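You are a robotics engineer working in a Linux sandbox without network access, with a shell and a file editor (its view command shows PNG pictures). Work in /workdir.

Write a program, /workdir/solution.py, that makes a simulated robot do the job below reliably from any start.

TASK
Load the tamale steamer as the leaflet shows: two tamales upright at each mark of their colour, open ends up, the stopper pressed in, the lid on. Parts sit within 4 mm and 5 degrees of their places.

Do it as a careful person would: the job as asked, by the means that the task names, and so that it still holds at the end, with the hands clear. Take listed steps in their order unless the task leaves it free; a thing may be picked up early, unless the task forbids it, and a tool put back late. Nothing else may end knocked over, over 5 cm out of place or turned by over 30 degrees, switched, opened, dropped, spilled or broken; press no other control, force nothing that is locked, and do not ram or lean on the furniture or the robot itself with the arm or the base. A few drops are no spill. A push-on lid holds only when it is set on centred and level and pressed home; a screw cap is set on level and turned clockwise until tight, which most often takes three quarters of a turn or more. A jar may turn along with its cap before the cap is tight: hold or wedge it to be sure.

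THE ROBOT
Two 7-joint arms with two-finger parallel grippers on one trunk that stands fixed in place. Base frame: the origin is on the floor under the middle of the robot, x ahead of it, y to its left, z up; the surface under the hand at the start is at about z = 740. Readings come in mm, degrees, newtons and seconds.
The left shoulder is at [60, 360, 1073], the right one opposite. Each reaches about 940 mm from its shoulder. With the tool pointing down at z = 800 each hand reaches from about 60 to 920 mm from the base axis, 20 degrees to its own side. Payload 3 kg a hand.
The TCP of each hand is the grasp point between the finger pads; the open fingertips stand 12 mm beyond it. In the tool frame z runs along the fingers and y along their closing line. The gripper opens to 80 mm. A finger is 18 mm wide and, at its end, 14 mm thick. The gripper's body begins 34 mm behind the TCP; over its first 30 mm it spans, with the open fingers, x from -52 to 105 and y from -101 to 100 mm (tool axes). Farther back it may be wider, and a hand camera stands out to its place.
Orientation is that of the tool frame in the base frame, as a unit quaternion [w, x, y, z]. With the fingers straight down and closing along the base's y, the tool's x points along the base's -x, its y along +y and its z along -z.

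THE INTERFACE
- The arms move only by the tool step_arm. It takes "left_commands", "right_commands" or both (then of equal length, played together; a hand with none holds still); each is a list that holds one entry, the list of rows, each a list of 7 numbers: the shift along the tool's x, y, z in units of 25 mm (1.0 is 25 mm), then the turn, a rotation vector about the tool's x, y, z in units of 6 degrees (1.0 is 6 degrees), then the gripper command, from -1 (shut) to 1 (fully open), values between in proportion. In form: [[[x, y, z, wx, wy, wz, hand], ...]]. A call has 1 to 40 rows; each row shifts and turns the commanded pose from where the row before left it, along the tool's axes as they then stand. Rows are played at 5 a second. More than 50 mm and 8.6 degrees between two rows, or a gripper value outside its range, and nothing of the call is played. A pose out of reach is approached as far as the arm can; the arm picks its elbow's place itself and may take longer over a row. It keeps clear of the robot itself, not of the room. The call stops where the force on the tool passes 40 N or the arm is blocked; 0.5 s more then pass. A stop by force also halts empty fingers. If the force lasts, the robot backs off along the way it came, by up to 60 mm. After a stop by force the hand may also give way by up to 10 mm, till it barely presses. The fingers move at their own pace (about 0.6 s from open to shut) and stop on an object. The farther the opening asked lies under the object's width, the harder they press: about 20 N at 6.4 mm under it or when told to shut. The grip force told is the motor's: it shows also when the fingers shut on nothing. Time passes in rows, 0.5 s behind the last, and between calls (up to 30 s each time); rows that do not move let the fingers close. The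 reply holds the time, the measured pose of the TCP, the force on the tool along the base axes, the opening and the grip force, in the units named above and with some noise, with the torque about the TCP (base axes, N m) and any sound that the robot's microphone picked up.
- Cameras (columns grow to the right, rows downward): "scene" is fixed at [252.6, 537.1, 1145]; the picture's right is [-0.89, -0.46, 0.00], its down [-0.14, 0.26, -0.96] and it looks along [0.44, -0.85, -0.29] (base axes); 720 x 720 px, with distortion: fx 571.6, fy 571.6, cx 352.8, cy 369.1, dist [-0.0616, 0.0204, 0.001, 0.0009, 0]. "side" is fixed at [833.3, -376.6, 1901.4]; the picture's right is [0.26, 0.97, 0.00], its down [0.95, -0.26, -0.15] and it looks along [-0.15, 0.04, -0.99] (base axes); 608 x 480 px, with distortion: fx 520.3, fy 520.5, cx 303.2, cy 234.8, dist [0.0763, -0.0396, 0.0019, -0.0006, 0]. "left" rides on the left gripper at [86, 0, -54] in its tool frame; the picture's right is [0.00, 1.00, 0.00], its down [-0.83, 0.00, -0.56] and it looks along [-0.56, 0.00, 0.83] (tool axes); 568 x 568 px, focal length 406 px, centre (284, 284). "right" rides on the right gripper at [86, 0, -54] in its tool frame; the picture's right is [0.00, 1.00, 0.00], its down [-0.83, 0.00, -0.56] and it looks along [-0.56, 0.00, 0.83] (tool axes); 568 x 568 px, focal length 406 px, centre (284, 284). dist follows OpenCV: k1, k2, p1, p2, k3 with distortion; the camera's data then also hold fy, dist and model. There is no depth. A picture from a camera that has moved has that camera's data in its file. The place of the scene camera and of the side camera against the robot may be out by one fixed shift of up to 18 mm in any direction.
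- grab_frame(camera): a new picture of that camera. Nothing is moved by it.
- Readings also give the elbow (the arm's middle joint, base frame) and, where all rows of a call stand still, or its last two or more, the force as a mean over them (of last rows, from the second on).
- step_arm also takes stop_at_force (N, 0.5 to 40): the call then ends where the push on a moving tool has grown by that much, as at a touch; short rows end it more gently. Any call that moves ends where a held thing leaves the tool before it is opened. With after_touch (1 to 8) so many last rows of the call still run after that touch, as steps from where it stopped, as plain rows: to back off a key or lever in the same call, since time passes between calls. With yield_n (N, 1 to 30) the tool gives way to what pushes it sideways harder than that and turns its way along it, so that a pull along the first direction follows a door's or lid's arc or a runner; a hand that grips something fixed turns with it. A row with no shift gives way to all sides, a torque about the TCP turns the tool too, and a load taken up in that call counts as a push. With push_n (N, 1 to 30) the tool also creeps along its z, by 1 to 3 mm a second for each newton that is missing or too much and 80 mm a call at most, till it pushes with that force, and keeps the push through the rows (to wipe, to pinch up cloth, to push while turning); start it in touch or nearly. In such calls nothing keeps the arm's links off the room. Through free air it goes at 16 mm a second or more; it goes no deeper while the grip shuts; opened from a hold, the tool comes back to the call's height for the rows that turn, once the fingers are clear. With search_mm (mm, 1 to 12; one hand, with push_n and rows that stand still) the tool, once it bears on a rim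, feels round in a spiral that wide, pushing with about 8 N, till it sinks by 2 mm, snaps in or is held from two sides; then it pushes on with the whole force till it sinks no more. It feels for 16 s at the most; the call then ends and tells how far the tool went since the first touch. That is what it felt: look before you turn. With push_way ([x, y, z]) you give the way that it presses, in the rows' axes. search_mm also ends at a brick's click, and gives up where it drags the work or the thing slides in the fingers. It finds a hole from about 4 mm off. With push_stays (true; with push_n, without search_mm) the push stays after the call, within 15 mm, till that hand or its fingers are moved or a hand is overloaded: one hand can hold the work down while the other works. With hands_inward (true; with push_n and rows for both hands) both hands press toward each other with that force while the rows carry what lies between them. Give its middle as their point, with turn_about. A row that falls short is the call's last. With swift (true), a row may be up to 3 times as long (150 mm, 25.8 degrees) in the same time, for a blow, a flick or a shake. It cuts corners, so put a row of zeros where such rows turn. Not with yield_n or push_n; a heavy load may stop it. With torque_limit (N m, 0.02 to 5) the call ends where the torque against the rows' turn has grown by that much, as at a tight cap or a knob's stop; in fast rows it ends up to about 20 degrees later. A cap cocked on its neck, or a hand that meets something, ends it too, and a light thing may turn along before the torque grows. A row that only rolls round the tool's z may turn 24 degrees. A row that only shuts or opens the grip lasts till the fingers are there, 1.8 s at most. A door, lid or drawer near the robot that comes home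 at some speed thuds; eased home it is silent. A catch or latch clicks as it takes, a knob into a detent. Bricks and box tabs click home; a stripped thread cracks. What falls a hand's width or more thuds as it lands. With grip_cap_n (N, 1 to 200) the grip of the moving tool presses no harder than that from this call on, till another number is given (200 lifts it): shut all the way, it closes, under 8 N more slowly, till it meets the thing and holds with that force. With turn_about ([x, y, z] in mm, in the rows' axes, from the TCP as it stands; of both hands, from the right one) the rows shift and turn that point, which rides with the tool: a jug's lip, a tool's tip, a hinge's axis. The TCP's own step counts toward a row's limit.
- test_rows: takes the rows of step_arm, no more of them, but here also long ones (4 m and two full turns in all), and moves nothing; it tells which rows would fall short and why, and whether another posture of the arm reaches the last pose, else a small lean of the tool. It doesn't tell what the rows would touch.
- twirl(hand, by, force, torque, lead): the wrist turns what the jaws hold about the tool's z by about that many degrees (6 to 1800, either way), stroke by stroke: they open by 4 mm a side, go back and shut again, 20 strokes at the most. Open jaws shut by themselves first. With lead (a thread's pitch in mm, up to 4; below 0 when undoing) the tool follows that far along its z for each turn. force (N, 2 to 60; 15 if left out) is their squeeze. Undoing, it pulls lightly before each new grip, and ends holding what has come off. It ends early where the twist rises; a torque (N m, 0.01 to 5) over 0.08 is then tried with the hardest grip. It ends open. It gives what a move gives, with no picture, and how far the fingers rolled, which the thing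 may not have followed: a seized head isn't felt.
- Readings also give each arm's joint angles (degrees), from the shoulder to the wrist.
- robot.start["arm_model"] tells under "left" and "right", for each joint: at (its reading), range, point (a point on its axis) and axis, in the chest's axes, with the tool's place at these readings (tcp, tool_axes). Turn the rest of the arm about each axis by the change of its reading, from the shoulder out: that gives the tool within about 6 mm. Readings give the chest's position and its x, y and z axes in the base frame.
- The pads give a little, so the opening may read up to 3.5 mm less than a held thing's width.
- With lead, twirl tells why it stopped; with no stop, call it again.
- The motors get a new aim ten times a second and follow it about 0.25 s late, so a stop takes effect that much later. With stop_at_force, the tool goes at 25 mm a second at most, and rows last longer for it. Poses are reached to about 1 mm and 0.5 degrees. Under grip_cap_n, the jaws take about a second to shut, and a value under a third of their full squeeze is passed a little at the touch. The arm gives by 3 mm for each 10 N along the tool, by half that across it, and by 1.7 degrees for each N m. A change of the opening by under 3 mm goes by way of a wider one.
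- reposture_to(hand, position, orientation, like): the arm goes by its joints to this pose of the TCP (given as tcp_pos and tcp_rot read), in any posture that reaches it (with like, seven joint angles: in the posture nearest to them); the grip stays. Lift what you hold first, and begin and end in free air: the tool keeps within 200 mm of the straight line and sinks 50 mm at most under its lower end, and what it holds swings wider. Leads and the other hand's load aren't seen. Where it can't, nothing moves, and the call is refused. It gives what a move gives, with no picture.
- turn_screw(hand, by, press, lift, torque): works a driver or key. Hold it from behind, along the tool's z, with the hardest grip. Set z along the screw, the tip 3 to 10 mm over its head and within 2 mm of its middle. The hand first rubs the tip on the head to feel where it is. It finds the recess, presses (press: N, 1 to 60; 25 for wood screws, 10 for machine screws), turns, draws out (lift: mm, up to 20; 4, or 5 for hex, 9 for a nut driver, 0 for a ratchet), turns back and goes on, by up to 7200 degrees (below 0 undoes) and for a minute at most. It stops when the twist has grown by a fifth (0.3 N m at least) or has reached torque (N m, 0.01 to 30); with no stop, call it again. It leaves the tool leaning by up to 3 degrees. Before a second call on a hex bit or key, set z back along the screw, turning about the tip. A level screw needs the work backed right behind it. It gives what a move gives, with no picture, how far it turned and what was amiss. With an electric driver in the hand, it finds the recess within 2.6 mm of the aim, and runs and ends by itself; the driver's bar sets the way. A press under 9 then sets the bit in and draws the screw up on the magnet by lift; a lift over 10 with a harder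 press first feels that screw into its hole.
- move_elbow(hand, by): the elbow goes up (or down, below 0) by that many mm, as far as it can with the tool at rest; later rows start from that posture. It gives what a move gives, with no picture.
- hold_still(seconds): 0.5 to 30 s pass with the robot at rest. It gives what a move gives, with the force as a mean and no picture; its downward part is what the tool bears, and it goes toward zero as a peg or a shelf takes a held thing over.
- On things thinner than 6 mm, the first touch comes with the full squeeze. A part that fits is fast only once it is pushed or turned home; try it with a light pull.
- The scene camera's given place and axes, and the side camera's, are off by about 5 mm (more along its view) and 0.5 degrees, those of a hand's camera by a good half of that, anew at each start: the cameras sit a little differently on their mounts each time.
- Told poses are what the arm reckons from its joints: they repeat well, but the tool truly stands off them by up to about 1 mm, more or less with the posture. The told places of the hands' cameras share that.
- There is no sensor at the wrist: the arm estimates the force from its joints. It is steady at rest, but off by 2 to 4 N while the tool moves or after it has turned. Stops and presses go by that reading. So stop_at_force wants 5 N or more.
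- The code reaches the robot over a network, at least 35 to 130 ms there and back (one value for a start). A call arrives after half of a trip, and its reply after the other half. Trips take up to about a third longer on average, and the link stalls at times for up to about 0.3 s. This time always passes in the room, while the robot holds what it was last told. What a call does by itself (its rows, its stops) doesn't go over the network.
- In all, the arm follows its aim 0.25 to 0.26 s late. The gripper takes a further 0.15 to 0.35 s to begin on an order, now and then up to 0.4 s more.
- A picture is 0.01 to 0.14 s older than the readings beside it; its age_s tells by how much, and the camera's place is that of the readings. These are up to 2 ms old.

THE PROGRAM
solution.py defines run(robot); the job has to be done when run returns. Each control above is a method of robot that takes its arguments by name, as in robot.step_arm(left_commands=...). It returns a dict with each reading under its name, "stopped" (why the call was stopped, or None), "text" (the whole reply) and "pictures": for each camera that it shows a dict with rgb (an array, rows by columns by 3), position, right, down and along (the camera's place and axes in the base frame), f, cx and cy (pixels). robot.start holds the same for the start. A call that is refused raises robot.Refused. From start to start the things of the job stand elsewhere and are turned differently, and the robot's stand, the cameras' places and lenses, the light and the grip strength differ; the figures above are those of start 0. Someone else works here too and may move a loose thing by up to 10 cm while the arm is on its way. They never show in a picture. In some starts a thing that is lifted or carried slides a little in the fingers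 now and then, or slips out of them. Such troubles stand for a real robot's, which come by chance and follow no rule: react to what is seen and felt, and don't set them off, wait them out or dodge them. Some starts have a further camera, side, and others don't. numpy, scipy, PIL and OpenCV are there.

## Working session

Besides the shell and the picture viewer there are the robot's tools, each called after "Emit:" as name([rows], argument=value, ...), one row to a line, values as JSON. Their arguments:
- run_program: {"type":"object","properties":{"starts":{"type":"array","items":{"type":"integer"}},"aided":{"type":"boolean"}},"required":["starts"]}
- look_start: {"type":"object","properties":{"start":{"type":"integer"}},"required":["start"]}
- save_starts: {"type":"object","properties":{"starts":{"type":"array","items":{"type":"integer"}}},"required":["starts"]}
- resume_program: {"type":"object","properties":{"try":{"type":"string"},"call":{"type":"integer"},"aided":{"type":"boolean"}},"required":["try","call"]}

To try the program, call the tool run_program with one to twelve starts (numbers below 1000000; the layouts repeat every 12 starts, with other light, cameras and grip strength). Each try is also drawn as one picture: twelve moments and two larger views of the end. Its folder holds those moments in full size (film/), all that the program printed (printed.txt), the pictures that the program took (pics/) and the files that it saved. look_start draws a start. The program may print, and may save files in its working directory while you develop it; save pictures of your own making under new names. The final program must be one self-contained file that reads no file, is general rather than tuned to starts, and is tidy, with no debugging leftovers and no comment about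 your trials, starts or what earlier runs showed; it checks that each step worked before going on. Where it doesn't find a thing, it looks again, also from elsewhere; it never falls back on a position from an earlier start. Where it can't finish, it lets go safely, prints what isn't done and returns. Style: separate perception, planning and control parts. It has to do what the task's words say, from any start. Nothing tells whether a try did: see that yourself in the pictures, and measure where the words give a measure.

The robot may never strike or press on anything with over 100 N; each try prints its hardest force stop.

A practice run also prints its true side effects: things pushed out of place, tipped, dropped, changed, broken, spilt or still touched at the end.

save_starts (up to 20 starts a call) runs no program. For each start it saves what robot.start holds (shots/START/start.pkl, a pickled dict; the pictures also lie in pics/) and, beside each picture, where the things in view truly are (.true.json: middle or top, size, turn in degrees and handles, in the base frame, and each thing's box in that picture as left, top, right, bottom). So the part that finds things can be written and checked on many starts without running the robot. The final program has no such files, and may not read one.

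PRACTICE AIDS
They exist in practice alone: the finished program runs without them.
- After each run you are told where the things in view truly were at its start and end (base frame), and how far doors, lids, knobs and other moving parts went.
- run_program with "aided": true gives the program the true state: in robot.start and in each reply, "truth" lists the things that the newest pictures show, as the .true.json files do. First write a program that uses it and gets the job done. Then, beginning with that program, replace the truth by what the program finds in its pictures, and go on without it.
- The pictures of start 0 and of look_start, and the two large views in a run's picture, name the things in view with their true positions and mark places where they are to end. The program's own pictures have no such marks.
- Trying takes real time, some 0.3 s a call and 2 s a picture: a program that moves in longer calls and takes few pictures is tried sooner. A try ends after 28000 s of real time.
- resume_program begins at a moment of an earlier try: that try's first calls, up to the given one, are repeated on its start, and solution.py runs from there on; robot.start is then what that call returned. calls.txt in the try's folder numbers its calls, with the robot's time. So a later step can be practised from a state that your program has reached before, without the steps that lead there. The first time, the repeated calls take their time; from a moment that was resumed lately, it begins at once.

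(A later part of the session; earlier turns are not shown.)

View /workdir/tmp/m.png

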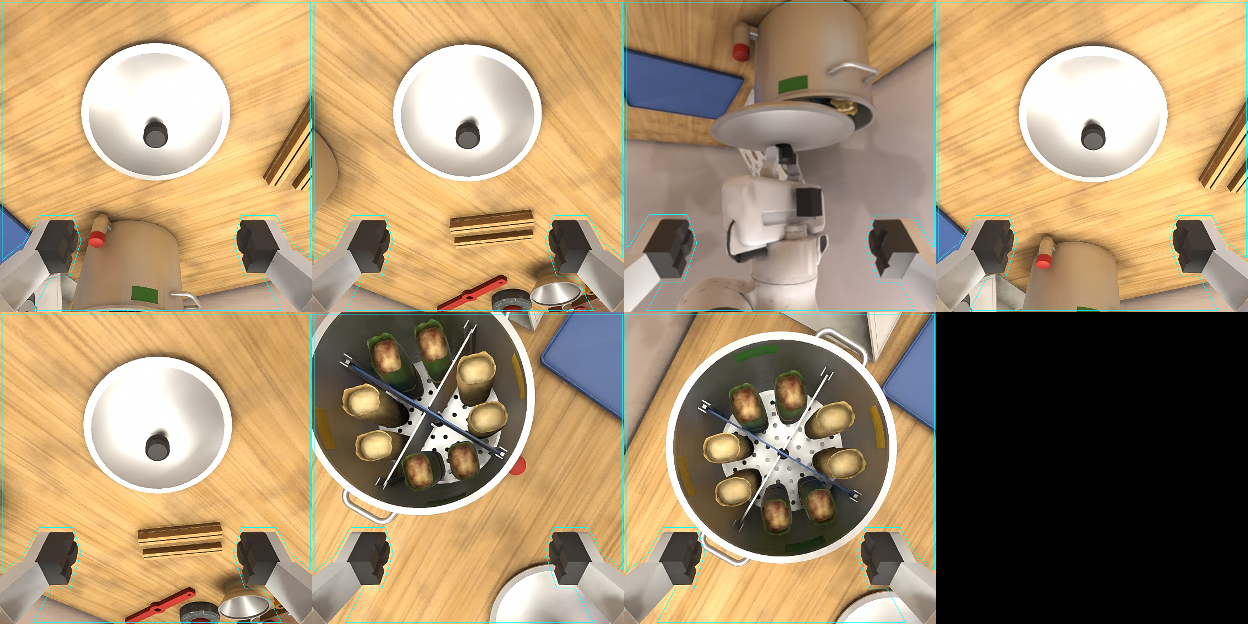

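```bash
cd /workdir && wc -l src/*.py && cat src/50_plan.py
```

```text
   130 src/10_geometry.py
   112 src/20_parts.py
   250 src/30_view.py
   382 src/40_find.py
   469 src/50_plan.py
   163 src/60_control.py
   494 src/70_job.py
    93 src/90_dev.py
  2093 total
# ======================================================================================
# Planning
# ======================================================================================

OTHER = {"left": "right", "right": "left"}
HOME = {"left": Pose((420, 380, 1100), DOWN), "right": Pose((420, -400, 1100), DOWN)}
SEARCH_POSES = {
    "left": [Pose((620, 290, 1050), tool_axes(-70)), Pose((600, 60, 1060), tool_axes(-10)),
             Pose((430, 200, 1100), DOWN), Pose((720, 180, 1060), tool_axes(-120))],
    "right": [Pose((515, -560, 1080), DOWN), Pose((640, -250, 1100), DOWN),
              Pose((430, -150, 1100), DOWN), Pose((420, -520, 1100), tool_axes(0, -10)),
              Pose((700, -20, 1060), tool_axes(20)), Pose((760, -440, 1060), tool_axes(40))]}
# Places on the table where a part may be set down to be gripped anew, the handiest first.
STAGING = sorted((vec(x, y, TABLE) for x in (440, 500, 560) for y in range(-300, 101, 80)),
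                 key=lambda spot: apart(spot, (500, -70)))

# Where a divider changes hands and where the right hand takes it: one that the left hand holds
# by its end, and one that it has picked up flat.
DIVIDER_END_GRIP = Pose((-78, 0, 26), tool_axes(0, 28))
END_HANDOVER = upright(vec(590, -10, 940), -50), Pose((16, 0, 37), tool_axes(180))
FLAT_HANDOVER = upright(vec(580, -20, 930), -10).turned(X * 50), Pose((-74, 0, 37), tool_axes(0))
PLATE_WIDTHS = (0.5, 3)
# Height, opening and finger gaps for a grip on a knob; depth and radius for one on a skirt.
KNOB_GRIPS = {RACK.name: (57, 46, (12, 18)), LID.name: (46, 56, (27, 35))}
SKIRT_GRIPS = {RACK.name: (6, 79), LID.name: (-2.5, 92)}
# An upturned rack or lid changes hands on edge at this place, its knob toward the right hand.
DISC_HANDOVER = Pose((520, 20, 960), tool_axes(-90, 90))

# widths: the finger gaps that show a hold; probe: how much lower the tips feel for the table;
# slack: how closely the fingers pass the thing itself.
Grasp = namedtuple("Grasp", "hand opening widths probe slack", defaults=(0, np.inf))
# One way onward for a part: a hand, its possible grasps, and the tilt at which to set the part
# down again, or READY if it can then be loaded.
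Move = namedtuple("Move", "side grasps tilt")
READY, AS_HELD = "ready", "as held"


class Thing:
    """A part on the table, in a hand or in the pot; pose is None while it isn't found."""

    def __init__(self, part):
        self.part, self.pose, self.seat = part, None, part and SEATS.get(part.name)
        self.seated = self.snapped = False
        self.troubles = self.moves = 0

    @property
    def skin(self):
        """Points on its surface, in its own frame."""
        rings = [ring(solid.round, side * solid.half[2], 24) + solid.centre
                 for solid in self.part.solids if solid.round == solid.half[0] for side in (-1, 1)]
        return np.vstack(rings or [piece.corners for piece in self.part.shape[-1:]])

    def distances(self, points, hollow=False):
        """Signed distance of each point from it."""
        local, nearest = self.pose.inverse().apply(points), np.inf
        for solid in self.part.solids:
            x, y, z = (abs(local - solid.centre) - solid.half).T
            sideways = past_corner(x + solid.round, y + solid.round) - solid.round
            if hollow and solid.bore:
                sideways = np.maximum(sideways, solid.bore - solid.round - sideways)
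            nearest = np.minimum(nearest, past_corner(sideways, z))
        return nearest


class Scene:
    """The steamer's parts in the leaflet's order, and what else stands on the table."""

    def __init__(self):
        self.parts = list(map(Thing, [STOPPER, RACK, WIDE_DIVIDER, NARROW_DIVIDER,
                                      *[GREEN_TAMALE] * 4, *[CORN_TAMALE] * 4, LID]))
        self.stopper, self.rack, self.wide, self.narrow, *self.tamales, self.lid = self.parts
        self.pot, self.holder, self.leaflet, self.tray = map(Thing, (POT, HOLDER, LEAFLET, None))
        self.things = [self.pot, self.holder, self.leaflet, self.tray, *self.parts]

    def twins(self, thing):
        return [other for other in self.parts if other.part is thing.part and other is not thing]

    def seat_of(self, thing):
        return self.pot.pose * thing.seat

    def over_pot(self, pose, margin=0.0):
        return bool(self.pot.pose and pose and apart(pose.p, self.pot.pose.p) < POT_BORE + margin)

    def distances(self, points, ignore=None, hollow=False):
        """Distance of each point from the nearest thing; unless hollow, the pot counts as full."""
        found = [thing.distances(points, hollow) for thing in self.things
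                 if thing.pose and thing is not ignore and (hollow or not thing.seated)]
        return np.min(found + [np.full(len(points), np.inf)], axis=0)

    def could_rest(self, thing, pose):
        """Whether at this pose a thing would touch something without sinking into it."""
        skin = pose.apply(thing.skin)
        return abs(min(self.distances(skin, thing, hollow=True).min(), skin[:, 2].min() - TABLE)) < 14

    def distances_from_steamer(self, points):
        return np.min([t.distances(points, True) for t in self.things if t.seated or t is self.pot], axis=0)

    def amiss(self, besides=None):
        """The parts that lie in or on the pot, but not in their places."""
        return [thing for thing in self.parts
                if thing is not besides and not thing.seated and self.over_pot(thing.pose, 10)]

    def next_part(self):
        """What lies amiss in the pot, from the top down; else what the leaflet asks for next."""
        waiting = [thing for thing in self.parts if not thing.seated]
        if self.amiss():
            return max(self.amiss(), key=lambda thing: (-(thing.troubles // 3), thing.pose.p[2]))
        return min((thing for thing in waiting if thing.part is waiting[0].part), default=None,
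                   key=lambda thing: (thing.troubles // 4, thing.seat is None,
                                      apart(thing.pose.p, STAGING[0]) if thing.pose else np.inf))


def hand_yaw(hand):
    return wrap(bearing(hand.R[:, 1]) - 90)


class ArmModel:
    """One arm's kinematics, to tell which poses it reaches with joint travel to spare."""

    def __init__(self, start, side):
        model = start["arm_model"][side]
        chest = Pose(start["chest position"], np.transpose(start["chest axes"]))
        self.points = chest.apply(model["point"])
        self.axes = np.array([unit(chest.R @ axis) for axis in model["axis"]])
        self.tool = chest * Pose(model["tcp"], np.transpose(model["tool_axes"]))
        self.angles = vec(*model["at"])
        self.low, self.high = np.transpose(model["range"]) + vec(5, -5)[:, None]
        self.low[2:4], self.high[2:4] = (-45, 36), (45, 158)
        self.shoulder = self.points[0]

    def forward(self, angles):
        motion, points, axes = Pose(np.zeros(3)), [], []
        turns = turn(self.axes * (angles - self.angles)[:, None])
        for point, axis, R in zip(self.points, self.axes, turns):
            points.append(motion.apply(point))
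            axes.append(motion.R @ axis)
            motion = motion * Pose(point - R @ point, R)
        return motion * self.tool, np.array(points), np.array(axes)

    def yaw_in_range(self, hand):
        """The hand's yaw, counted so that it lies within the last joint's travel."""
        sense = -np.sign(self.axes[6] @ self.tool.R[:, 2])
        middle = bearing(hand.p - self.shoulder) + sense * (self.low[6] + self.high[6]) / 2
        return middle + wrap(hand_yaw(hand) - middle)

    def solve(self, hand):
        """Elbow-up joint angles and joint positions for a hand pose, or None."""
        azimuth = bearing(hand.p - self.shoulder)
        roll = (azimuth - self.yaw_in_range(hand)) * np.sign(self.axes[6] @ self.tool.R[:, 2])
        angles = vec(azimuth * np.sign(self.axes[0, 2]), 15, 0, 120, 0, 45, roll)
        for _ in range(25):
            tool, points, axes = self.forward(angles)
            error = np.concatenate([(hand.p - tool.p) / 300, np.radians(turn_vector(hand.R @ tool.R.T))])
            if norm(error) < 0.003:
                return angles, points
            slopes = np.hstack([np.cross(axes, tool.p - points) / 300, axes])
            step = np.degrees(slopes @ np.linalg.solve(slopes.T @ slopes + 0.002 * np.eye(6), error))
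            angles = np.clip(angles + step / max(1, abs(step).max() / 25), self.low, self.high)
        return None


class Planner:
    """Chooses hand poses and routes for one arm among the known things."""

    def __init__(self, model, scene, other_home):
        self.model, self.scene, self.other_home = model, scene, other_home
        self.failed = []

    def room(self, hand, gap, thing=None, grip=None):
        """Clearance of the hand from all but this thing; with a grip, of the held thing too."""
        points = hand.apply(np.vstack([PALM, *on_both_fingers(FINGER, gap)]))
        if points[:, 2].min() < TABLE + 1.5:
            return -np.inf
        if grip:
            points = np.vstack([points, (hand * grip).apply(thing.skin)])
        return self.scene.distances(points, thing).min()

    def room_from_above(self, grasp, thing):
        """Clearance on the way down to a grasp of this thing; the fingers' counts threefold."""
        heights = vec(0, 15, 30, 45, 75)[:, None, None] * Z
        palm, fingers = ((grasp.hand.apply(points) + heights).reshape(-1, 3)
                         for points in (PALM, np.vstack(on_both_fingers(FINGER, grasp.opening))))
        if min(palm[:, 2].min(), fingers[:, 2].min()) < TABLE + 1.5:
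            return -np.inf
        palm, fingers = (self.scene.distances(points, thing, hollow=True).min() for points in (palm, fingers))
        return min(palm, 3 * fingers, 3 * grasp.slack)

    def reaches(self, hand, thing):
        """Whether the arm gets there with its wrist and forearm clear of all but this thing."""
        solution = self.model.solve(hand)
        if solution is None:
            return False
        elbow, wrist, last = solution[1][[3, 5, 6]]
        spine = np.vstack([np.linspace(elbow, wrist, 6), np.linspace(last, hand.apply(Z * -240), 6)])
        return (min(self.scene.distances(spine, thing).min(), spine[:, 2].min() - TABLE) > 58
                and min(apart(point, self.other_home) for point in spine) > 215)

    def usable(self, thing, hands, rooms, least, ample):
        """Indices of the usable hand poses: those with ample room in their order, then tighter ones."""
        rooms = np.minimum(rooms, ample)
        return (index for index in np.argsort(-rooms, kind="stable")
                if rooms[index] >= least and self.reaches(hands[index], thing))

    def viewpoint(self, thing, target, distance, yaws):
        """A hand pose that shows the target from nearly overhead, if it can with nothing between."""
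        pitches = (12, 0, 25) if self.scene.over_pot(thing.pose) else (0, 15, 30)
        for margin, pitch, farther, yaw in product((20, -np.inf), pitches, (0, 90), yaws):
            hand = aim_camera(target, distance + farther, tool_axes(yaw, pitch), 8)
            sight = np.linspace(target, hand.apply(CAMERA), 16)[5:]
            if (self.scene.distances(sight, thing, hollow=True).min() > margin
                    and self.room(hand, 80) > 20 and self.reaches(hand, thing)):
                return hand
        return None

    def grasp(self, thing, candidates, least=3):
        """The best of these grasps, leaving out those that have failed twice."""
        fresh = [grasp for grasp in candidates
                 if sum(alike(grasp.hand, failed, 4, 7) for failed in self.failed) < 2]
        rooms = [self.room_from_above(grasp, thing) for grasp in fresh]
        usable = self.usable(thing, [grasp.hand for grasp in fresh], rooms, least, 12)
        return next((fresh[i] for i in usable), None)

    def resting_places(self, thing, grip, tilt, yaws):
        """Hand poses that rest the held thing on free spots, its axis at the given tilt."""
        hands = []
        for spot, yaw in product(STAGING, yaws):
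            R = tool_axes(yaw) if tilt is AS_HELD else attitude(grip, tilt, yaw)
            lowest = (Pose(np.zeros(3), R) * grip).apply(thing.skin)[:, 2].min()
            hands.append(Pose(at_height(spot - R @ grip.p, TABLE + max(-lowest, 14)), R))
        rooms = [self.room(hand, 80, thing, grip) for hand in hands]
        return (hands[i] for i in self.usable(thing, hands, rooms, 15, 45))

    def line(self, start, goal):
        """Poses along a straight line, turning the way that the wrist can."""
        yaws = [self.model.yaw_in_range(hand) for hand in (start, goal)]
        first, last = (turn(Z * -yaw) @ hand.R for yaw, hand in zip(yaws, (start, goal)))
        lean = turn_vector(first.T @ last)
        count = max(norm(goal.p - start.p) / 38, np.hypot(yaws[1] - yaws[0], norm(lean)) / 7.5)
        return [Pose(start.p + (goal.p - start.p) * t,
                     turn(Z * np.interp(t, (0, 1), yaws)) @ first @ turn(lean * t))
                for t in np.linspace(0, 1, int(count) + 2)[1:]]

    def route(self, start, goal, gap, thing=None, grip=None):
        """The lowest clear way: straight, round the robot's side of the pot, or over things."""
        margin = min(25, *(self.room(hand, gap, thing, grip) - 2 for hand in (start, goal)))
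        for height in np.arange(min(start.p[2], goal.p[2]), 1130, 35):
            up, over = (hand.at_height(max(hand.p[2], height)) for hand in (start, goal))
            direct = self.line(up, over)
            middle = direct[len(direct) // 2]
            front = middle + X * min(0, 500 - middle.p[0])
            for way in (direct, self.line(up, front) + self.line(front, over)):
                if all(self.room(hand, gap, thing, grip) >= margin for hand in way):
                    return [up, *way, goal]
        up, over = start.at_height(1130), goal.at_height(1130)
        return [up, *self.line(up, over), goal]


def aim_camera(target, distance, R, above=0.0):
    """Hand pose with the target at this distance, that many degrees above the picture's middle."""
    sight = turn(Y * (above - 34.3)) @ Z
    return Pose(target - R @ (CAMERA + sight * distance), R)


def attitude(grip, tilt, yaw):
    """Hand orientation at this yaw that brings a held thing's axis to the given tilt."""
    axis = DOWN @ grip.R[:, 2]
    forward = np.degrees(np.arctan2(axis[0], axis[2]))
    return tool_axes(yaw, min((wrap(forward - side * tilt) for side in (1, -1)), key=abs))


def around(yaw, step=20):
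    """All headings, those nearest to yaw first."""
    return [yaw + offset for offset in sorted(range(-180, 180, step), key=abs)]


def resting_yaws(side, grip, tilt):
    """Hand yaws at which to set a thing down so that the next grasp comes easily."""
    if side == "left":
        return (-60, -40, -80, -110, -20)
    if tilt == 90:
        backward = 180 * ((DOWN @ grip.R[:, 2])[0] < 0)
        return [along + backward for along in (60, 40, 80, 20, 100, 0)]
    return (155, 135, 115, 95, 60, 20)


def viewing_yaws(thing):
    """Hand yaws for two close looks at a thing, the second near that of its grasp."""
    pose = thing.pose
    if thing.part.kind == "divider" and pose.tilt < 55:
        return wrap(pose.yaw, 180) + vec(80, 35) * (1 if thing.part is WIDE_DIVIDER else -1)
    if thing.part.kind != "tamale":
        return -25, 45
    return (bearing(pose.R[:, 2]) if nearest_rest(pose) == 90 else pose.yaw) + vec(-80, 0)


def nearer_hand_first(thing):
    to_the_left = thing.pose.p[1] > 80 if thing.pose else thing.part.kind == "divider"
    return ("left", "right") if to_the_left else ("right", "left")


def nearest_rest(pose):
    """The tilt of a part that stands, lies or stands on its head, whichever it is nearest to."""
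    return 0 if pose.tilt < 35 else 90 if pose.tilt < 145 else 180


def grasps_at(point, yaws, pitches, opening, widths, probe=0):
    return [Grasp(Pose(point, tool_axes(yaw, pitch)), opening, widths, probe)
            for pitch, yaw in product(pitches, yaws)]


def square_to(pose, grasps):
    """Grasps that were laid out for an upright part, leaning as this part does."""
    lean = turn(unit(np.cross(Z, pose.R[:, 2])) * pose.tilt)
    return [grasp._replace(hand=Pose(grasp.hand.p, lean @ grasp.hand.R)) for grasp in grasps]


def end_grasps(thing, widths):
    """Grasps of a standing tamale's upper end from all sides, opened no wider than need be."""
    standing = thing.pose.turned(X * nearest_rest(thing.pose))
    for yaw, ahead, aside in product(around(0, 10), (0, 6, -6), (0, 2, -2)):
        width = np.ptp(thing.skin @ heading(yaw + 90))
        hand = standing * Pose(Z * 51, tool_axes(yaw)) * Pose((ahead, aside, 0))
        yield Grasp(hand, width + 7, widths, slack=4 - abs(aside) - abs(wrap(yaw, 90)) / 30)


def tamale_moves(thing):
    """A tamale is laid in the open, stood up by a leaning hand, then taken by its open end."""
    pose, narrow, either = thing.pose, (27, 34), (27, 46)
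    along, rest = bearing(pose.R[:, 2]), nearest_rest(pose)
    if rest == 0:
        grasps = grasps_at(pose.apply(Z * 50), (pose.yaw, pose.yaw + 180), (0,), 52, narrow)
        yield Move("right", square_to(pose, grasps), READY)
    elif rest == 180:
        yield Move("right", grasps_at(pose.apply(Z * -10), around(pose.yaw, 90), (50,), 62, either), 90)
    elif abs(pose.tilt - 90) < 4 and min(apart(pose.p, spot) for spot in STAGING) < 50:
        yield Move("right", grasps_at(pose.apply(Z * 10) + Z * 2, (along,), (-40,), 60, either), 0)
    if rest != 90:
        yield Move("right", list(end_grasps(thing, either)), rest)
    for opening, height in ((54, 7), (47, 7), (47, 16)) if 8 < pose.tilt < 172 else ():
        choices = product((0, 18, -18, 36, -36), (0, 14, -14, 28, -28, 40, -40, 48, -48))
        yield Move("right", [grasp for pitch, shift in choices for grasp in grasps_at(
            pose.apply(Z * shift) + Z * height, (along, along + 180), (pitch,), opening, either)
            if thing.distances(grasp.hand.apply(PALM)).min() > 3], rest)


def stopper_moves(thing):
    """The hand must lean to stay off the pot, and grip high for its tips to clear the filler."""
    pose, cap, plug = thing.pose, (23, 29), (17, 29)
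    if nearest_rest(pose) == 0:
        yield Move("right", grasps_at(pose.p + Z * 15.5, around(40), (35,), 46, cap), READY)
        yield Move("right", grasps_at(pose.p + Z * 11, around(40), (0, 18), 42, cap), 0)
    elif nearest_rest(pose) == 180:
        yield Move("right", grasps_at(pose.p + Z * 12, around(60), (36,), 46, plug), 96)
        yield Move("right", grasps_at(pose.p + Z * 11, around(40), (0, 18), 42, plug), 180)
    else:
        point, along = pose.apply(Z * 8) + Z * 3, bearing(pose.R[:, 2])
        yield Move("right", grasps_at(point + heading(along) * 6, (along,), (-46,), 46, cap), READY)
        yield Move("right", grasps_at(point, (along, along + 180), (0, 18, -18), 42, cap), 90)


def disc_moves(thing):
    """The right hand loads the rack or the lid by its knob; upside down it is taken by its skirt."""
    pose = thing.pose
    if pose.tilt < 90:
        height, opening, widths = KNOB_GRIPS[thing.part.name]
        top, offsets = pose * Pose(Z * height), [0]
        ways = ("right", (0,), READY), ("left", (30, 15, -30), 0), ("right", (30, -30), 0)
    else:
        depth, radius = SKIRT_GRIPS[thing.part.name]
        top, offsets = (pose * Pose(Z * depth)).turned(X * 180), [radius, -radius]
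        opening, widths = 15, (0.5, 6)
        ways = ("left", (0,), READY), ("right", (0, 30, -30), 180), ("left", (30, -30), 180)
    for side, pitches, tilt in ways:
        yaws = around(45 if side == "right" else -25)
        grasps = square_to(top, grasps_at(top.p, yaws, pitches, opening, widths))
        yield Move(side, [grasp._replace(hand=grasp.hand * Pose(Y * offset))
                          for grasp, offset in product(grasps, offsets)
                          if abs(grasp.hand.R[2, 1]) < 0.45], tilt)


def divider_moves(thing):
    """A standing divider is taken by its end, a flat one between its notch and its top edge."""
    pose = thing.pose
    if pose.tilt < 55:
        for end in sorted((pose, pose.turned(Z * 180)), key=lambda end: -end.R[0, 0]):
            yield Move("left", [Grasp(end * DIVIDER_END_GRIP, 24, PLATE_WIDTHS)], READY)
        yield Move("right", [Grasp(pose * Pose((x, 0, z), tool_axes(yaw)), 24, PLATE_WIDTHS)
                             for z, x, yaw in product((37, 48), (16, 60, -60), (0, 180))], READY)
    elif abs(pose.R[2, 1]) > 0.85:
        face = Pose(pose.apply(Z * 14.5), pose.R).turned(X * -90 * np.sign(pose.R[2, 1]))
        grasps = [Grasp(face * Pose(Z * 14, tool_axes(yaw)), 62, (47, 53), 6) for yaw in (0, 180)]
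        yield from (Move("left", grasps, READY), Move("right", grasps, AS_HELD))


MOVES = {"stopper": stopper_moves, "disc": disc_moves, "divider": divider_moves, "tamale": tamale_moves}


def choose_move(planners, thing):
    """The best move and grasp for a thing; failing any with room, one that brushes its neighbours."""
    for least, move in product((3, -9), MOVES[thing.part.kind](thing)):
        grasp = planners[move.side].grasp(thing, move.grasps, least)
        if grasp:
            return move, grasp
    return None, None


def can_be_taken(planners, thing, pose, moves):
    """Whether one of a thing's first few moves would have a grasp if it were at this pose."""
    before, thing.pose = thing.pose, pose
    free = any(planners[move.side].grasp(thing, move.grasps[:3])
               for move in islice(MOVES[thing.part.kind](thing), moves))
    thing.pose = before
    return free


def choose_resting_places(planners, side, thing, grip, tilt):
    """Hand poses for setting a thing down, first those from which its best move can follow."""
    def places(tilt):
        return planners[side].resting_places(thing, grip, tilt, resting_yaws(side, grip, tilt))

    ways = [180 * (grip.R[2, 2] > 0)] if thing.part.kind == "disc" else [tilt, 90, AS_HELD]
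    yield from (hand for hand in places(ways[0]) if can_be_taken(planners, thing, hand * grip, 1))
    for way in ways:
        yield from places(way)


def pressing_grasps(thing, way):
    """Poses from which shut fingertips feel for the top of a thing, to draw it this way."""
    column = thing.pose.p + way * 76 * (thing.part.kind == "disc") + np.outer(np.arange(80, -40, -1), Z)
    top = column[np.argmax(thing.distances(column) < 0.5)]
    yaws = [bearing(-way) + swing for swing in (0, -15, 15, -35, 35, -90, 90)]
    return grasps_at(top + Z * 28, yaws, (30, 38, 15, 0, 48), 0, None, probe=24)


def choose_drag(planners, scene, thing):
    """The hand, its pose and the shortest shift that frees a thing; else a shift into the open."""
    start, skin = thing.pose, thing.pose.apply(thing.skin)
    least = min(8, scene.distances(skin, thing).min() - 1)
    ways = [heading(yaw) for yaw in around(bearing(STAGING[0] - start.p), 10)]
    shifts = [way * length for length, way in product((18, 35, 60, 100), ways)
              if all(scene.distances(skin + way * length * t, thing).min() >= least for t in (0.2, 0.5, 1))]
    freeing = (shift for shift in shifts if can_be_taken(planners, thing, start + shift * 0.6, 3))
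    for shift in chain(freeing, sorted(shifts, key=lambda shift: -shift @ ways[0])):
        for side, planner in planners.items():
            stroke = np.linspace(-14 * Z, shift + unit(shift) * 25 - 14 * Z, 4)
            grasp = planner.grasp(thing, [
                grasp for grasp in pressing_grasps(thing, unit(shift))
                if all(planner.room(grasp.hand + step, 0, thing) > 2 for step in stroke)])
            if grasp:
                return side, grasp, shift
    return None, None, None


def seating_pose(seat, grip, yaw):
    """Hand pose at about this yaw that holds a gripped part upright with its origin at the seat."""
    return upright(seat, yaw - hand_yaw(grip.inverse())) * grip.inverse()


def tamale_seats(diagonals):
    """The two places at each of these marks, in the pot's frame."""
    return [upright(np.zeros(3), diagonal) * Pose(TAMALE_SEAT * vec(1, side, 1))
            for diagonal in diagonals for side in (1, -1)]


def with_finger_room(seat):
    """A tamale's place, shifted slightly away from its neighbour's."""
    return seat * Pose(Y * 1.3 * np.sign(seat.p @ seat.R[:, 1]))
```

```bash
cd /workdir && cat src/70_job.py
```

```text
# ======================================================================================
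# Looking
# ======================================================================================

SURE = {"stopper": 0.75, "disc": 0.7, "tamale": 0.66, "divider": 0.66}
VIEW_DISTANCE = {"stopper": 200, "disc": 310, "tamale": 220, "divider": 270}
# How a held part may shift and turn between the pads, in the hand's axes.
SLIDE, SLIDE_ALONG = vec(5, 1, 5, 1, 6, 1), vec(0, 0, 5, 0, 0, 0)

# How a seated part is looked for, how much of its outline must show, and how high it may seem.
Check = namedtuple("Check", "spread reach support height")
CHECKS = {"stopper": Check(vec(3, 3, 5, 0, 0, 0), 14, 0.5, 4), "disc": Check(vec(5, 5, 8, 5, 5, 0), 10, 0.55, 11),
          "divider": Check(vec(3, 3, 3, 0, 0, 3), 6, 0.55, 4), "tamale": Check(vec(5, 5, 0, 0, 0, 6), 9, 0.6, 4)}


class Lookout:
    """Points the hand cameras at the things and keeps their poses up to date."""

    def __init__(self, scene, arms):
        self.scene, self.arms, self.pot = scene, arms, scene.pot
        self.marks, self.pot_in_doubt = {}, False

    def look(self, side, hand, for_loose_parts=False):
        self.arms[OTHER[side]].park()
        view = self.arms[side].look(hand)
        if for_loose_parts and self.pot.pose:
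            view.hide_behind(self.scene.distances_from_steamer)
        return view

    def survey(self):
        scene = self.scene
        self.find_dividers()
        views = [self.look("right", hand) for hand in SEARCH_POSES["right"][:3]]
        self.pot.pose = find_pot(views[1]) or self.search(self.pot)
        scene.tray.part, scene.tray.pose = find_tray(views[0]) or (None, None)
        scene.leaflet.pose = scene.tray.pose and leaflet_behind(scene.tray)
        for thing in scene.tamales:
            thing.pose = self.pick_out(thing, views[0])
        for thing in (scene.stopper, scene.rack, scene.lid):
            thing.pose = self.pick_out(thing, views[2]) or self.pick_out(thing, views[1])
        self.calibrate()

    def find_dividers(self):
        wide, narrow = self.scene.wide, self.scene.narrow
        self.arms["left"].park()
        for hand in SEARCH_POSES["left"]:
            view = self.look("left", hand)
            for thing in (narrow, wide):
                thing.pose = thing.pose or self.pick_out(thing, view)
            if narrow.pose and wide.pose:
                middle = at_height((narrow.pose.p + wide.pose.p) / 2, TABLE)
                self.scene.holder.pose = upright(middle, narrow.pose.yaw)
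                return

    def calibrate(self):
        """Views of the empty pot from several sides fix its place and the right camera's mount."""
        above = at_height(self.pot.pose.p, 1025)
        views = [self.look("right", Pose(above - heading(yaw) * back, tool_axes(yaw)))
                 for yaw, back in ((160, 20), (80, 20), (0, 50))]
        found = fit(views, POT.shape + POT_FILLER + POT_FLOOR, self.pot.pose,
                    vec(30, 30, 2, 0, 0, 30), 12, calibrate=True)
        if found.support < 0.6:
            raise Trouble("the pot's outline doesn't match the pictures")
        right = self.arms["right"]
        self.pot.pose, right.camera = found.pose, right.camera._replace(mount=views[0].mount)
        self.marks = dict(zip((GREEN_TAMALE.name, CORN_TAMALE.name), read_marks(views, found.pose)))

    def pick_out(self, thing, view):
        """The thing's pose in a picture, leaving aside others of its kind that are known."""
        if thing is self.pot:
            return find_pot(view, thing.pose)
        if thing.part.name not in view.finds:
            view.finds[thing.part.name] = find_all(thing.part, view, SURE[thing.part.kind])
        twins = [twin.pose.p for twin in self.scene.twins(thing) if twin.pose]
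        poses = [pose for _, pose in view.finds[thing.part.name]
                 if all(apart(pose.p, twin) > 25 for twin in twins)]
        if thing.pose and twins:
            poses.sort(key=lambda pose: apart(pose.p, thing.pose.p))
        return poses[0] if poses else None

    def search(self, thing):
        """Looks over the table for a thing, beginning where it was last seen."""
        for side in nearer_hand_first(thing):
            hands = SEARCH_POSES[side]
            for hand in sorted(hands, key=lambda h: apart(h.p, thing.pose.p)) if thing.pose else hands:
                found = self.pick_out(thing, self.look(side, hand, thing is not self.pot))
                if found:
                    return found
        raise Trouble(f"the {thing.part.name} is nowhere to be seen")

    def search_round(self, thing):
        """Looks from three sides round the place where a part was last seen; it may lie askew."""
        views = []
        for yaw in (60, -20, 140):
            views.append(self.close_view(thing, around(yaw, 20), 100))
            self.follow_neighbours(thing, views[-1], 220)
            if found := self.pick_out(thing, views[-1]):
                return found
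        score, pose = self.make_out_askew(thing, views, 200)
        return pose if score > SURE[thing.part.kind] - 0.1 else None

    def make_out_askew(self, thing, views, radius):
        """Confidence and pose of a part that rests on the table or on other things, at any angle."""
        distances = partial(self.scene.distances, ignore=thing, hollow=True)
        finds = [refine(thing.part, views, guess, spread=ANY_POSE)
                 for guess in guess_any_pose(thing.part, views, thing.pose.p, radius, distances)]
        if thing.part.top and self.scene.over_pot(thing.pose, radius):
            finds += find_in_pot(thing.part, views, self.pot.pose, distances)
        if thing.part.kind == "divider":
            finds = [find for find in finds if shows_its_face(find[1], views)]
        return surest(find for find in finds if self.scene.could_rest(thing, find[1]))

    def make_out(self, thing, views, pose):
        """Confidence and pose of a part near a pose, leaving that level only for good reason."""
        deep = thing.part.top and self.scene.over_pot(pose) and pose.tilt < 40 and pose.p[2] < TABLE + 100
        part = as_seen_in_pot(thing.part) if deep else thing.part
        if deep and pose.tilt < 5:
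            pose = upright(at_height(pose.p, TABLE + TAMALE_SEAT[2]), pose.yaw)
        as_before = refine(part, views, pose)
        free = refine(part, views, as_before[1], 5, ANY_POSE)
        askew = abs(wrap(pose.tilt, 90)) > 2
        return free if len(views) > 1 and free[0] > as_before[0] + (0 if askew else 0.08) else as_before

    def close_view(self, thing, yaws, farther=0):
        """A picture of the place where a thing is thought to be, by a hand that gets there."""
        levels = (130, 190) if self.scene.over_pot(thing.pose, 15) else (15, 52)
        target = at_height(thing.pose.p, TABLE + np.clip(thing.pose.p[2] - TABLE, *levels))
        for side in nearer_hand_first(thing):
            distance = VIEW_DISTANCE[thing.part.kind] + farther * (levels[0] < 100)
            if hand := self.arms[side].planner.viewpoint(thing, target, distance, yaws):
                return self.look(side, hand, True)
        raise Trouble("neither hand gets a view of it")

    def locate(self, thing):
        """Takes close looks at a part from two sides, following it if it has moved."""
        sure = SURE[thing.part.kind]
        for attempt in range(4):
            expected = thing.pose = thing.pose or self.search(thing)
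            first, second = viewing_yaws(thing)
            view = self.close_view(thing, around(first, 30)[:7])
            score, pose = self.make_out(thing, [view], expected)
            pose = pose if score > sure - 0.15 * (attempt > 0) else self.pick_out(thing, view)
            thing.pose = pose or expected
            if pose and apart(pose.p, expected.p) > 40 and attempt == 0:
                continue
            if pose:
                yaws = [yaw for yaw in around(second, 30) if abs(wrap(yaw - hand_yaw(view.hand))) > 35]
                views = [self.close_view(thing, yaws), view]
                score, pose = self.make_out(thing, views, pose)
                if score < sure:
                    score, pose = surest([(score, pose), self.make_out_askew(thing, views, 60)])
                if score > sure - 0.08:
                    thing.pose = pose
                    self.follow_neighbours(thing, views[0], 130)
                    return views
            thing.pose = self.search_round(thing) or self.search(thing)
        raise Trouble("it can't be made out")

    def follow_neighbours(self, thing, view, radius):
        """Updates the loose parts round a thing that aren't seen where they were."""
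        for other in self.scene.parts:
            if other is thing or other.seated or not other.pose or apart(other.pose.p, thing.pose.p) > radius:
                continue
            there = fit([view], other.part.shape, other.pose, ON_SURFACE / 15, 4)
            if there.seen > 0.8 and there.support < 0.5:
                other.pose = self.pick_out(other, view) or other.pose

    def look_into_pot(self):
        """A picture from straight above the pot; notes if it or a tamale in it has shifted."""
        distance = 425 if self.arms["right"].thing else 355
        for _ in range(3):
            view = self.look("right", aim_camera(self.pot.pose.p, distance, tool_axes(120, -30), 4.3))
            before, seen = self.pot.pose, find_pot(view, self.pot.pose)
            self.pot.pose = seen or self.search(self.pot)
            for thing in self.scene.parts:
                if thing.seated:
                    thing.pose = self.pot.pose * before.inverse() * thing.pose
            if seen and apart(seen.p, before.p) < 15:
                self.pot_in_doubt = False
                for tamale in self.scene.tamales:
                    if tamale.seated:
                        self.judge(tamale, view)
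                return view
        raise Trouble("the pot can't be made out")

    def confirm_pot(self, view, shape, support, spread=vec(3, 3, 1, 0, 0, 0)):
        """The pot's pose as this picture has it, which must agree with what is known."""
        found = fit([view], shape, self.pot.pose, spread, 10)
        if found.support < support or norm(found.pose.p - self.pot.pose.p) > 5.5:
            self.pot_in_doubt = True
            raise Trouble("the pot isn't where it was")
        return found.pose

    def view_from_the_side(self):
        """The left camera's picture of what hangs over the pot, registered on the pot's rim."""
        target, right = self.pot.pose.p + Z * (POT_HEIGHT + 45), self.arms["right"]
        view = self.arms["left"].look(aim_camera(target, 340, tool_axes(-68, 44), 3))
        view.eye += self.pot.pose.p - self.confirm_pot(view, POT.shape, 0.3, vec(5, 5, 5, 0, 0, 0)).p
        view.hide_hand(right.pose, right.gap)
        return view

    def measure_grip(self, arm, views, least=0.45, spread=SLIDE):
        """Finds how the held thing really sits in the fingers."""
        found = max((fit(views, arm.thing.part.shape, arm.pose * arm.grip, spread, reach, arm.pose)
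                     for reach in (8, 24)), key=lambda f: f.support)
        if found.support < least:
            raise Trouble(f"the {arm.thing.part.name} can't be made out in the hand")
        arm.thing.pose, arm.grip = found.pose, arm.pose.inverse() * found.pose

    def inspect(self, thing):
        """Looks whether a part is in its place."""
        seat = self.scene.seat_of(thing)
        if thing.part is STOPPER:
            view = self.look("right", seat * Pose((-45, 0, 56), tool_axes(0, 35)))
        elif thing.part is LID:
            view = self.look("right", aim_camera(seat.p, 290, tool_axes(60), 8))
        else:
            view = self.look_into_pot()
        self.judge(thing, view)

    def judge(self, thing, view):
        seat, check = self.scene.seat_of(thing), CHECKS[thing.part.kind]
        found = fit([view], thing.part.top or thing.part.shape, seat, check.spread, check.reach)
        shows = found.support * knob_share(thing.part, [view], found.pose) > check.support
        thing.seated = thing.snapped or (shows and found.pose.p[2] - seat.p[2] < check.height
                                         and alike(found.pose.at_height(seat.p[2]), seat, 3.7, 4.5))
        if shows:
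            thing.pose = found.pose
        return found


# ======================================================================================
# The job
# ======================================================================================

MOST_TROUBLES, MOST_MOVES = 9, 30


class Job:
    """The leaflet's steps, each checked by sight and repeated if it went wrong."""

    def __init__(self, robot):
        self.mishaps, self.scene, readings = (Trouble, robot.Refused), Scene(), dict(robot.start)
        self.arms = {side: Arm(robot, side, readings, self.scene) for side in OTHER}
        self.left, self.right = self.arms["left"], self.arms["right"]
        self.planners = {side: arm.planner for side, arm in self.arms.items()}
        self.lookout = Lookout(self.scene, self.arms)

    def survey(self):
        for _ in range(3):
            try:
                self.lookout.survey()
                return True
            except self.mishaps as trouble:
                print(f"Looking round: {trouble}.")
                self.make_safe()
        return False

    def load_all(self):
        while (thing := self.scene.next_part()) and thing.troubles < MOST_TROUBLES and thing.moves < MOST_MOVES:
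            try:
                thing.moves += 1
                self.load(thing)
            except self.mishaps as trouble:
                print(f"Loading the {thing.part.name}: {trouble}.")
                thing.troubles += 1
                self.make_safe(keep_divider=True)

    def load(self, thing):
        """Brings a part one move nearer to its place, or into it."""
        thing.seat = thing.seat or self.free_seat(thing)
        if thing not in (self.left.thing, self.right.thing):
            self.take(thing)
        if self.left.thing:
            self.hand_over()
        if self.right.thing:
            if self.lookout.pot_in_doubt:
                self.lookout.look_into_pot()
            {"stopper": self.press_in, "tamale": self.stand_in_pot}.get(thing.part.kind, self.lower_into_pot)()
            self.lookout.inspect(thing)
            if not thing.seated:
                raise Trouble("it doesn't sit in its place")

    def free_seat(self, thing):
        taken = [twin.seat.p for twin in self.scene.twins(thing) if twin.seat]
        return next(seat for seat in tamale_seats(self.lookout.marks[thing.part.name])
                    if all(apart(seat.p, other) > 1 for other in taken))

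    def make_safe(self, keep_divider=False):
        """Sets down what the hands hold and takes them clear."""
        for arm, _ in product((self.left, self.right), range(2)):
            with suppress(*self.mishaps):
                in_pot = self.scene.over_pot(arm.pose)
                if arm.thing is None and arm.opening == 0:
                    arm.release(4 if in_pot else 16)
                if arm.pose.p[2] < 1000:
                    arm.rise(1015 - arm.pose.p[2] if in_pot else 50, stride=12)
                if arm.thing and not (keep_divider and arm.thing.part.kind == "divider"):
                    self.set_down(arm, nearest_rest(arm.thing.pose))
                arm.park()

    # ---- Getting a part into the hand --------------------------------------------------

    def take(self, thing):
        """Grips a part and keeps it if it is ready for loading; else sets it down more handily."""
        scene, lookout = self.scene, self.lookout
        if self.right.twisted():
            self.right.park()
        if thing.moves > 1 and scene.over_pot(thing.pose, 95):
            lookout.pot_in_doubt = True
            with suppress(Trouble):
                lookout.inspect(thing)
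            if thing.seated:
                return
        lookout.locate(thing)
        from_pot = scene.over_pot(thing.pose, 10)
        if lookout.pot_in_doubt and not from_pot:
            lookout.look_into_pot()
        move, grasp = choose_move(self.planners, thing)
        if move is None:
            self.drag(thing)
            return
        self.pick(self.arms[move.side], thing, grasp)
        lookout.pot_in_doubt = from_pot
        if move.tilt is not READY:
            self.set_down(self.arms[move.side], move.tilt)
        elif thing.part.kind != "divider" and (from_pot or scene.amiss(thing)):
            self.set_down(self.arms[move.side], 0)

    def reach_down(self, arm, grasp):
        """Brings the fingers down to a grasp, feeling for anything in their way."""
        self.arms[OTHER[arm.side]].park()
        arm.opening = grasp.opening
        arm.travel(grasp.hand + Z * 45)
        if arm.feel(grasp.hand, 8) > 3:
            raise Trouble("the fingers met something on their way down")
        arm.settle(grasp.hand)
        if grasp.probe:
            arm.feel(grasp.hand - Z * grasp.probe, 6, stride=1)

    def pick(self, arm, thing, grasp):
        arm.planner.failed.append(grasp.hand)
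        self.reach_down(arm, grasp)
        arm.close_on(thing, grasp.widths)
        arm.planner.failed.clear()
        arm.rise(max(50, 1030 - arm.pose.p[2]) if self.scene.over_pot(thing.pose) else 50, stride=15)

    def set_down(self, arm, tilt):
        """Rests the held thing on a free spot of the table, its axis at the given tilt if it can."""
        tried = []
        for hand in choose_resting_places(self.planners, arm.side, arm.thing, arm.grip, tilt):
            if any(apart(hand.p, spot) < 70 for spot in tried):
                continue
            arm.travel(hand + Z * 35)
            if arm.feel(hand + Z * 8, 7) < 5 or len(tried) == 2:
                arm.feel(hand - Z * 8, 5, stride=2)
                arm.release(12 if arm.thing.part.kind == "divider" else 30)
                arm.withdraw(45, 45)
                return
            tried.append(hand.p)
            arm.rise(50)
        raise Trouble("there is no room to set it down")

    def drag(self, thing):
        """Draws a thing that no hand can grip into the open, with shut fingertips on its top."""
        side, grasp, shift = choose_drag(self.planners, self.scene, thing)
        if side is None or self.scene.over_pot(thing.pose):
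            raise Trouble("it lies where no hand can grip it")
        arm = self.arms[side]
        self.reach_down(arm, grasp)
        stroke = np.concatenate([arm.pose.R.T @ unit(shift) * 4, np.zeros(3)])
        arm.play([STILL] * 5 + [stroke] * round(norm(shift) / 4 + 1), push_n=8,
                 push_way=(-arm.pose.R[2]).tolist())
        arm.withdraw(35, 35)

    def hand_over(self):
        """The left hand presents a part, and the right hand takes it as loading needs it."""
        left, right, thing = self.left, self.right, self.left.thing
        grasp = self.present_disc() if thing.part.kind == "disc" else self.present_divider()
        hand, right.opening = grasp.hand, grasp.opening
        right.move(*right.planner.line(right.pose, hand * Pose((60, 0, -35))), hand * Pose(Z * -25))
        if right.feel(hand, 8) > 3:
            raise Trouble("the fingers met its edge")
        right.settle(hand)
        right.close_on(thing, grasp.widths)
        left.release(30 if left.gap < 10 else 14)
        left.withdraw(90, 10)

    def present_divider(self):
        """Holds out a divider with its top edge free; returns the grasp for the right hand."""
        left, right = self.left, self.right
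        left.grip = max((left.grip, left.grip.turned(Z * 180)), key=lambda grip: grip.R[2] @ (X - Y))
        by_its_end = left.gap < PLATE_WIDTHS[1]
        meeting, grip = END_HANDOVER if by_its_end else FLAT_HANDOVER
        left.travel(meeting * left.grip.inverse(), rest=2)
        if by_its_end:
            view = right.look(aim_camera(meeting.apply(X * 25), 280, tool_axes(meeting.yaw + 108, 20)))
            view.hide_hand(left.pose, left.gap)
            self.lookout.measure_grip(left, [view], 0.6)
        return Grasp(left.thing.pose * grip, 30, PLATE_WIDTHS)

    def present_disc(self):
        """Holds out a rack or lid with its knob free; returns the grasp for the right hand."""
        left, thing, facing = self.left, self.left.thing, tool_axes(90, 90)
        left.travel(DISC_HANDOVER * Pose(-left.grip.p), rest=2)
        views = [self.right.look(aim_camera(thing.pose.p, 330, tool_axes(yaw, 35))) for yaw in (115, 75)]
        self.lookout.measure_grip(left, views, 0.55, ANY_POSE)
        height, opening, widths = KNOB_GRIPS[thing.part.name]
        square = turn(np.degrees(np.cross(thing.pose.R[:, 2], facing[:, 2]))) @ facing
        return Grasp(Pose(thing.pose.apply(Z * height), square), opening, widths)

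    # ---- Putting the held part in its place --------------------------------------------

    def press_in(self):
        """Sets the stopper into the filler and presses until it snaps home."""
        arm, pot = self.right, self.scene.pot.pose
        thing, outward = arm.thing, -pot.R[:, 0]
        hands = [seating_pose(pot.apply(thing.seat.p), arm.grip, pot.yaw + swing) for swing in (0, 15, -15, 28, -28)]
        hand = next((hand for hand in hands if arm.planner.model.solve(hand)), hands[0])
        arm.travel(hand + outward * 60 + Z * 45)
        arm.move(hand + outward * 8 + Z * 26, rest=2)
        view = arm.look()
        self.lookout.measure_grip(arm, [view], spread=SLIDE * vec(1, 1, 1, 0, 0, 0))
        seat = self.lookout.confirm_pot(view, POT_FILLER, 0.5).apply(thing.seat.p)
        hand = seating_pose(seat, arm.grip, hand_yaw(hand))
        arm.move(hand + Z * 17, rest=1)
        arm.settle(hand + Z * 17)
        try:
            for force in (11, 21, 31):
                arm.feel(hand - Z * 15, force, stride=1.5)
                thing.snapped = "snap" in arm.readings["text"]
                if thing.snapped:
                    break
                arm.settle(hand.at_height(arm.pose.p[2] + 1))
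        finally:
            arm.release(14)
        arm.move(hand + outward * 45 + Z * 45)

    def lower_into_pot(self):
        """Lowers the rack, a divider or the lid as far as the hand can follow, and lets go."""
        arm, thing = self.right, self.right.thing
        seat, rim = self.scene.seat_of(thing), self.scene.pot.pose.p[2] + POT_HEIGHT
        yaw = seat.yaw + 55 * (thing.part.kind == "disc")
        above = Z * (rim + 22 - seat.p[2] - thing.skin[:, 2].min())
        for _ in range(3):
            arm.travel(seating_pose(seat.p, arm.grip, yaw) + above, rest=2)
            self.lookout.measure_grip(arm, [self.lookout.view_from_the_side(), arm.look()], 0.35)
            hand = seating_pose(seat.p, arm.grip, yaw)
            arm.move(hand + above - Z * 14, stride=8, rest=1)
            arm.settle(hand + above - Z * 14)
            if thing.part is LID:
                short = arm.feel(hand - Z * 16, 18, stride=1.5) - 16
            else:
                short = arm.feel(hand + Z * (rim + 3.5 - hand.apply(PALM)[:, 2].min()), 7, stride=4)
            if short < 3:
                arm.release(14)
                arm.rise(30, stride=8)
                arm.rise(50)
                return
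            arm.move(hand + above, stride=10)
        raise Trouble("it catches on the pot")

    def stand_in_pot(self):
        """Lowers a tamale at its mark until it stands on the rack."""
        arm = self.right
        seat = self.scene.pot.pose * with_finger_room(arm.thing.seat)
        yaw = 90 + wrap(seat.yaw - 90, 180)
        for _ in range(2):
            view = arm.look(seating_pose(seat.p, arm.grip, yaw) + Z * 145)
            self.lookout.measure_grip(arm, [view], 0.3, SLIDE_ALONG)
            self.lookout.confirm_pot(view.without(arm.thing.pose.apply(arm.thing.skin)), POT.shape, 0.4)
            hand = seating_pose(seat.p, arm.grip, yaw)
            arm.move(hand + Z * 114, stride=12, rest=1)
            arm.settle(hand + Z * 114)
            if arm.feel(hand + Z * 8, 7) < 2:
                break
            arm.move(hand + Z * 145, stride=10)
        else:
            raise Trouble("something is in its way")
        arm.settle(hand + Z * 8)
        arm.feel(hand - Z * 5, 5, stride=1.5)
        arm.settle(hand.at_height(arm.pose.p[2] + 0.7))
        arm.release(3.6)
        arm.move(hand + Z * 34, stride=6)
        arm.rise(50)


def run(robot):
    job = Job(robot)
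    if job.survey():
        job.load_all()
    job.make_safe()
    undone = [thing.part.name for thing in job.scene.parts if not thing.seated]
    print(f"Not in place: {', '.join(undone)}." if undone else "The steamer is loaded.")
```

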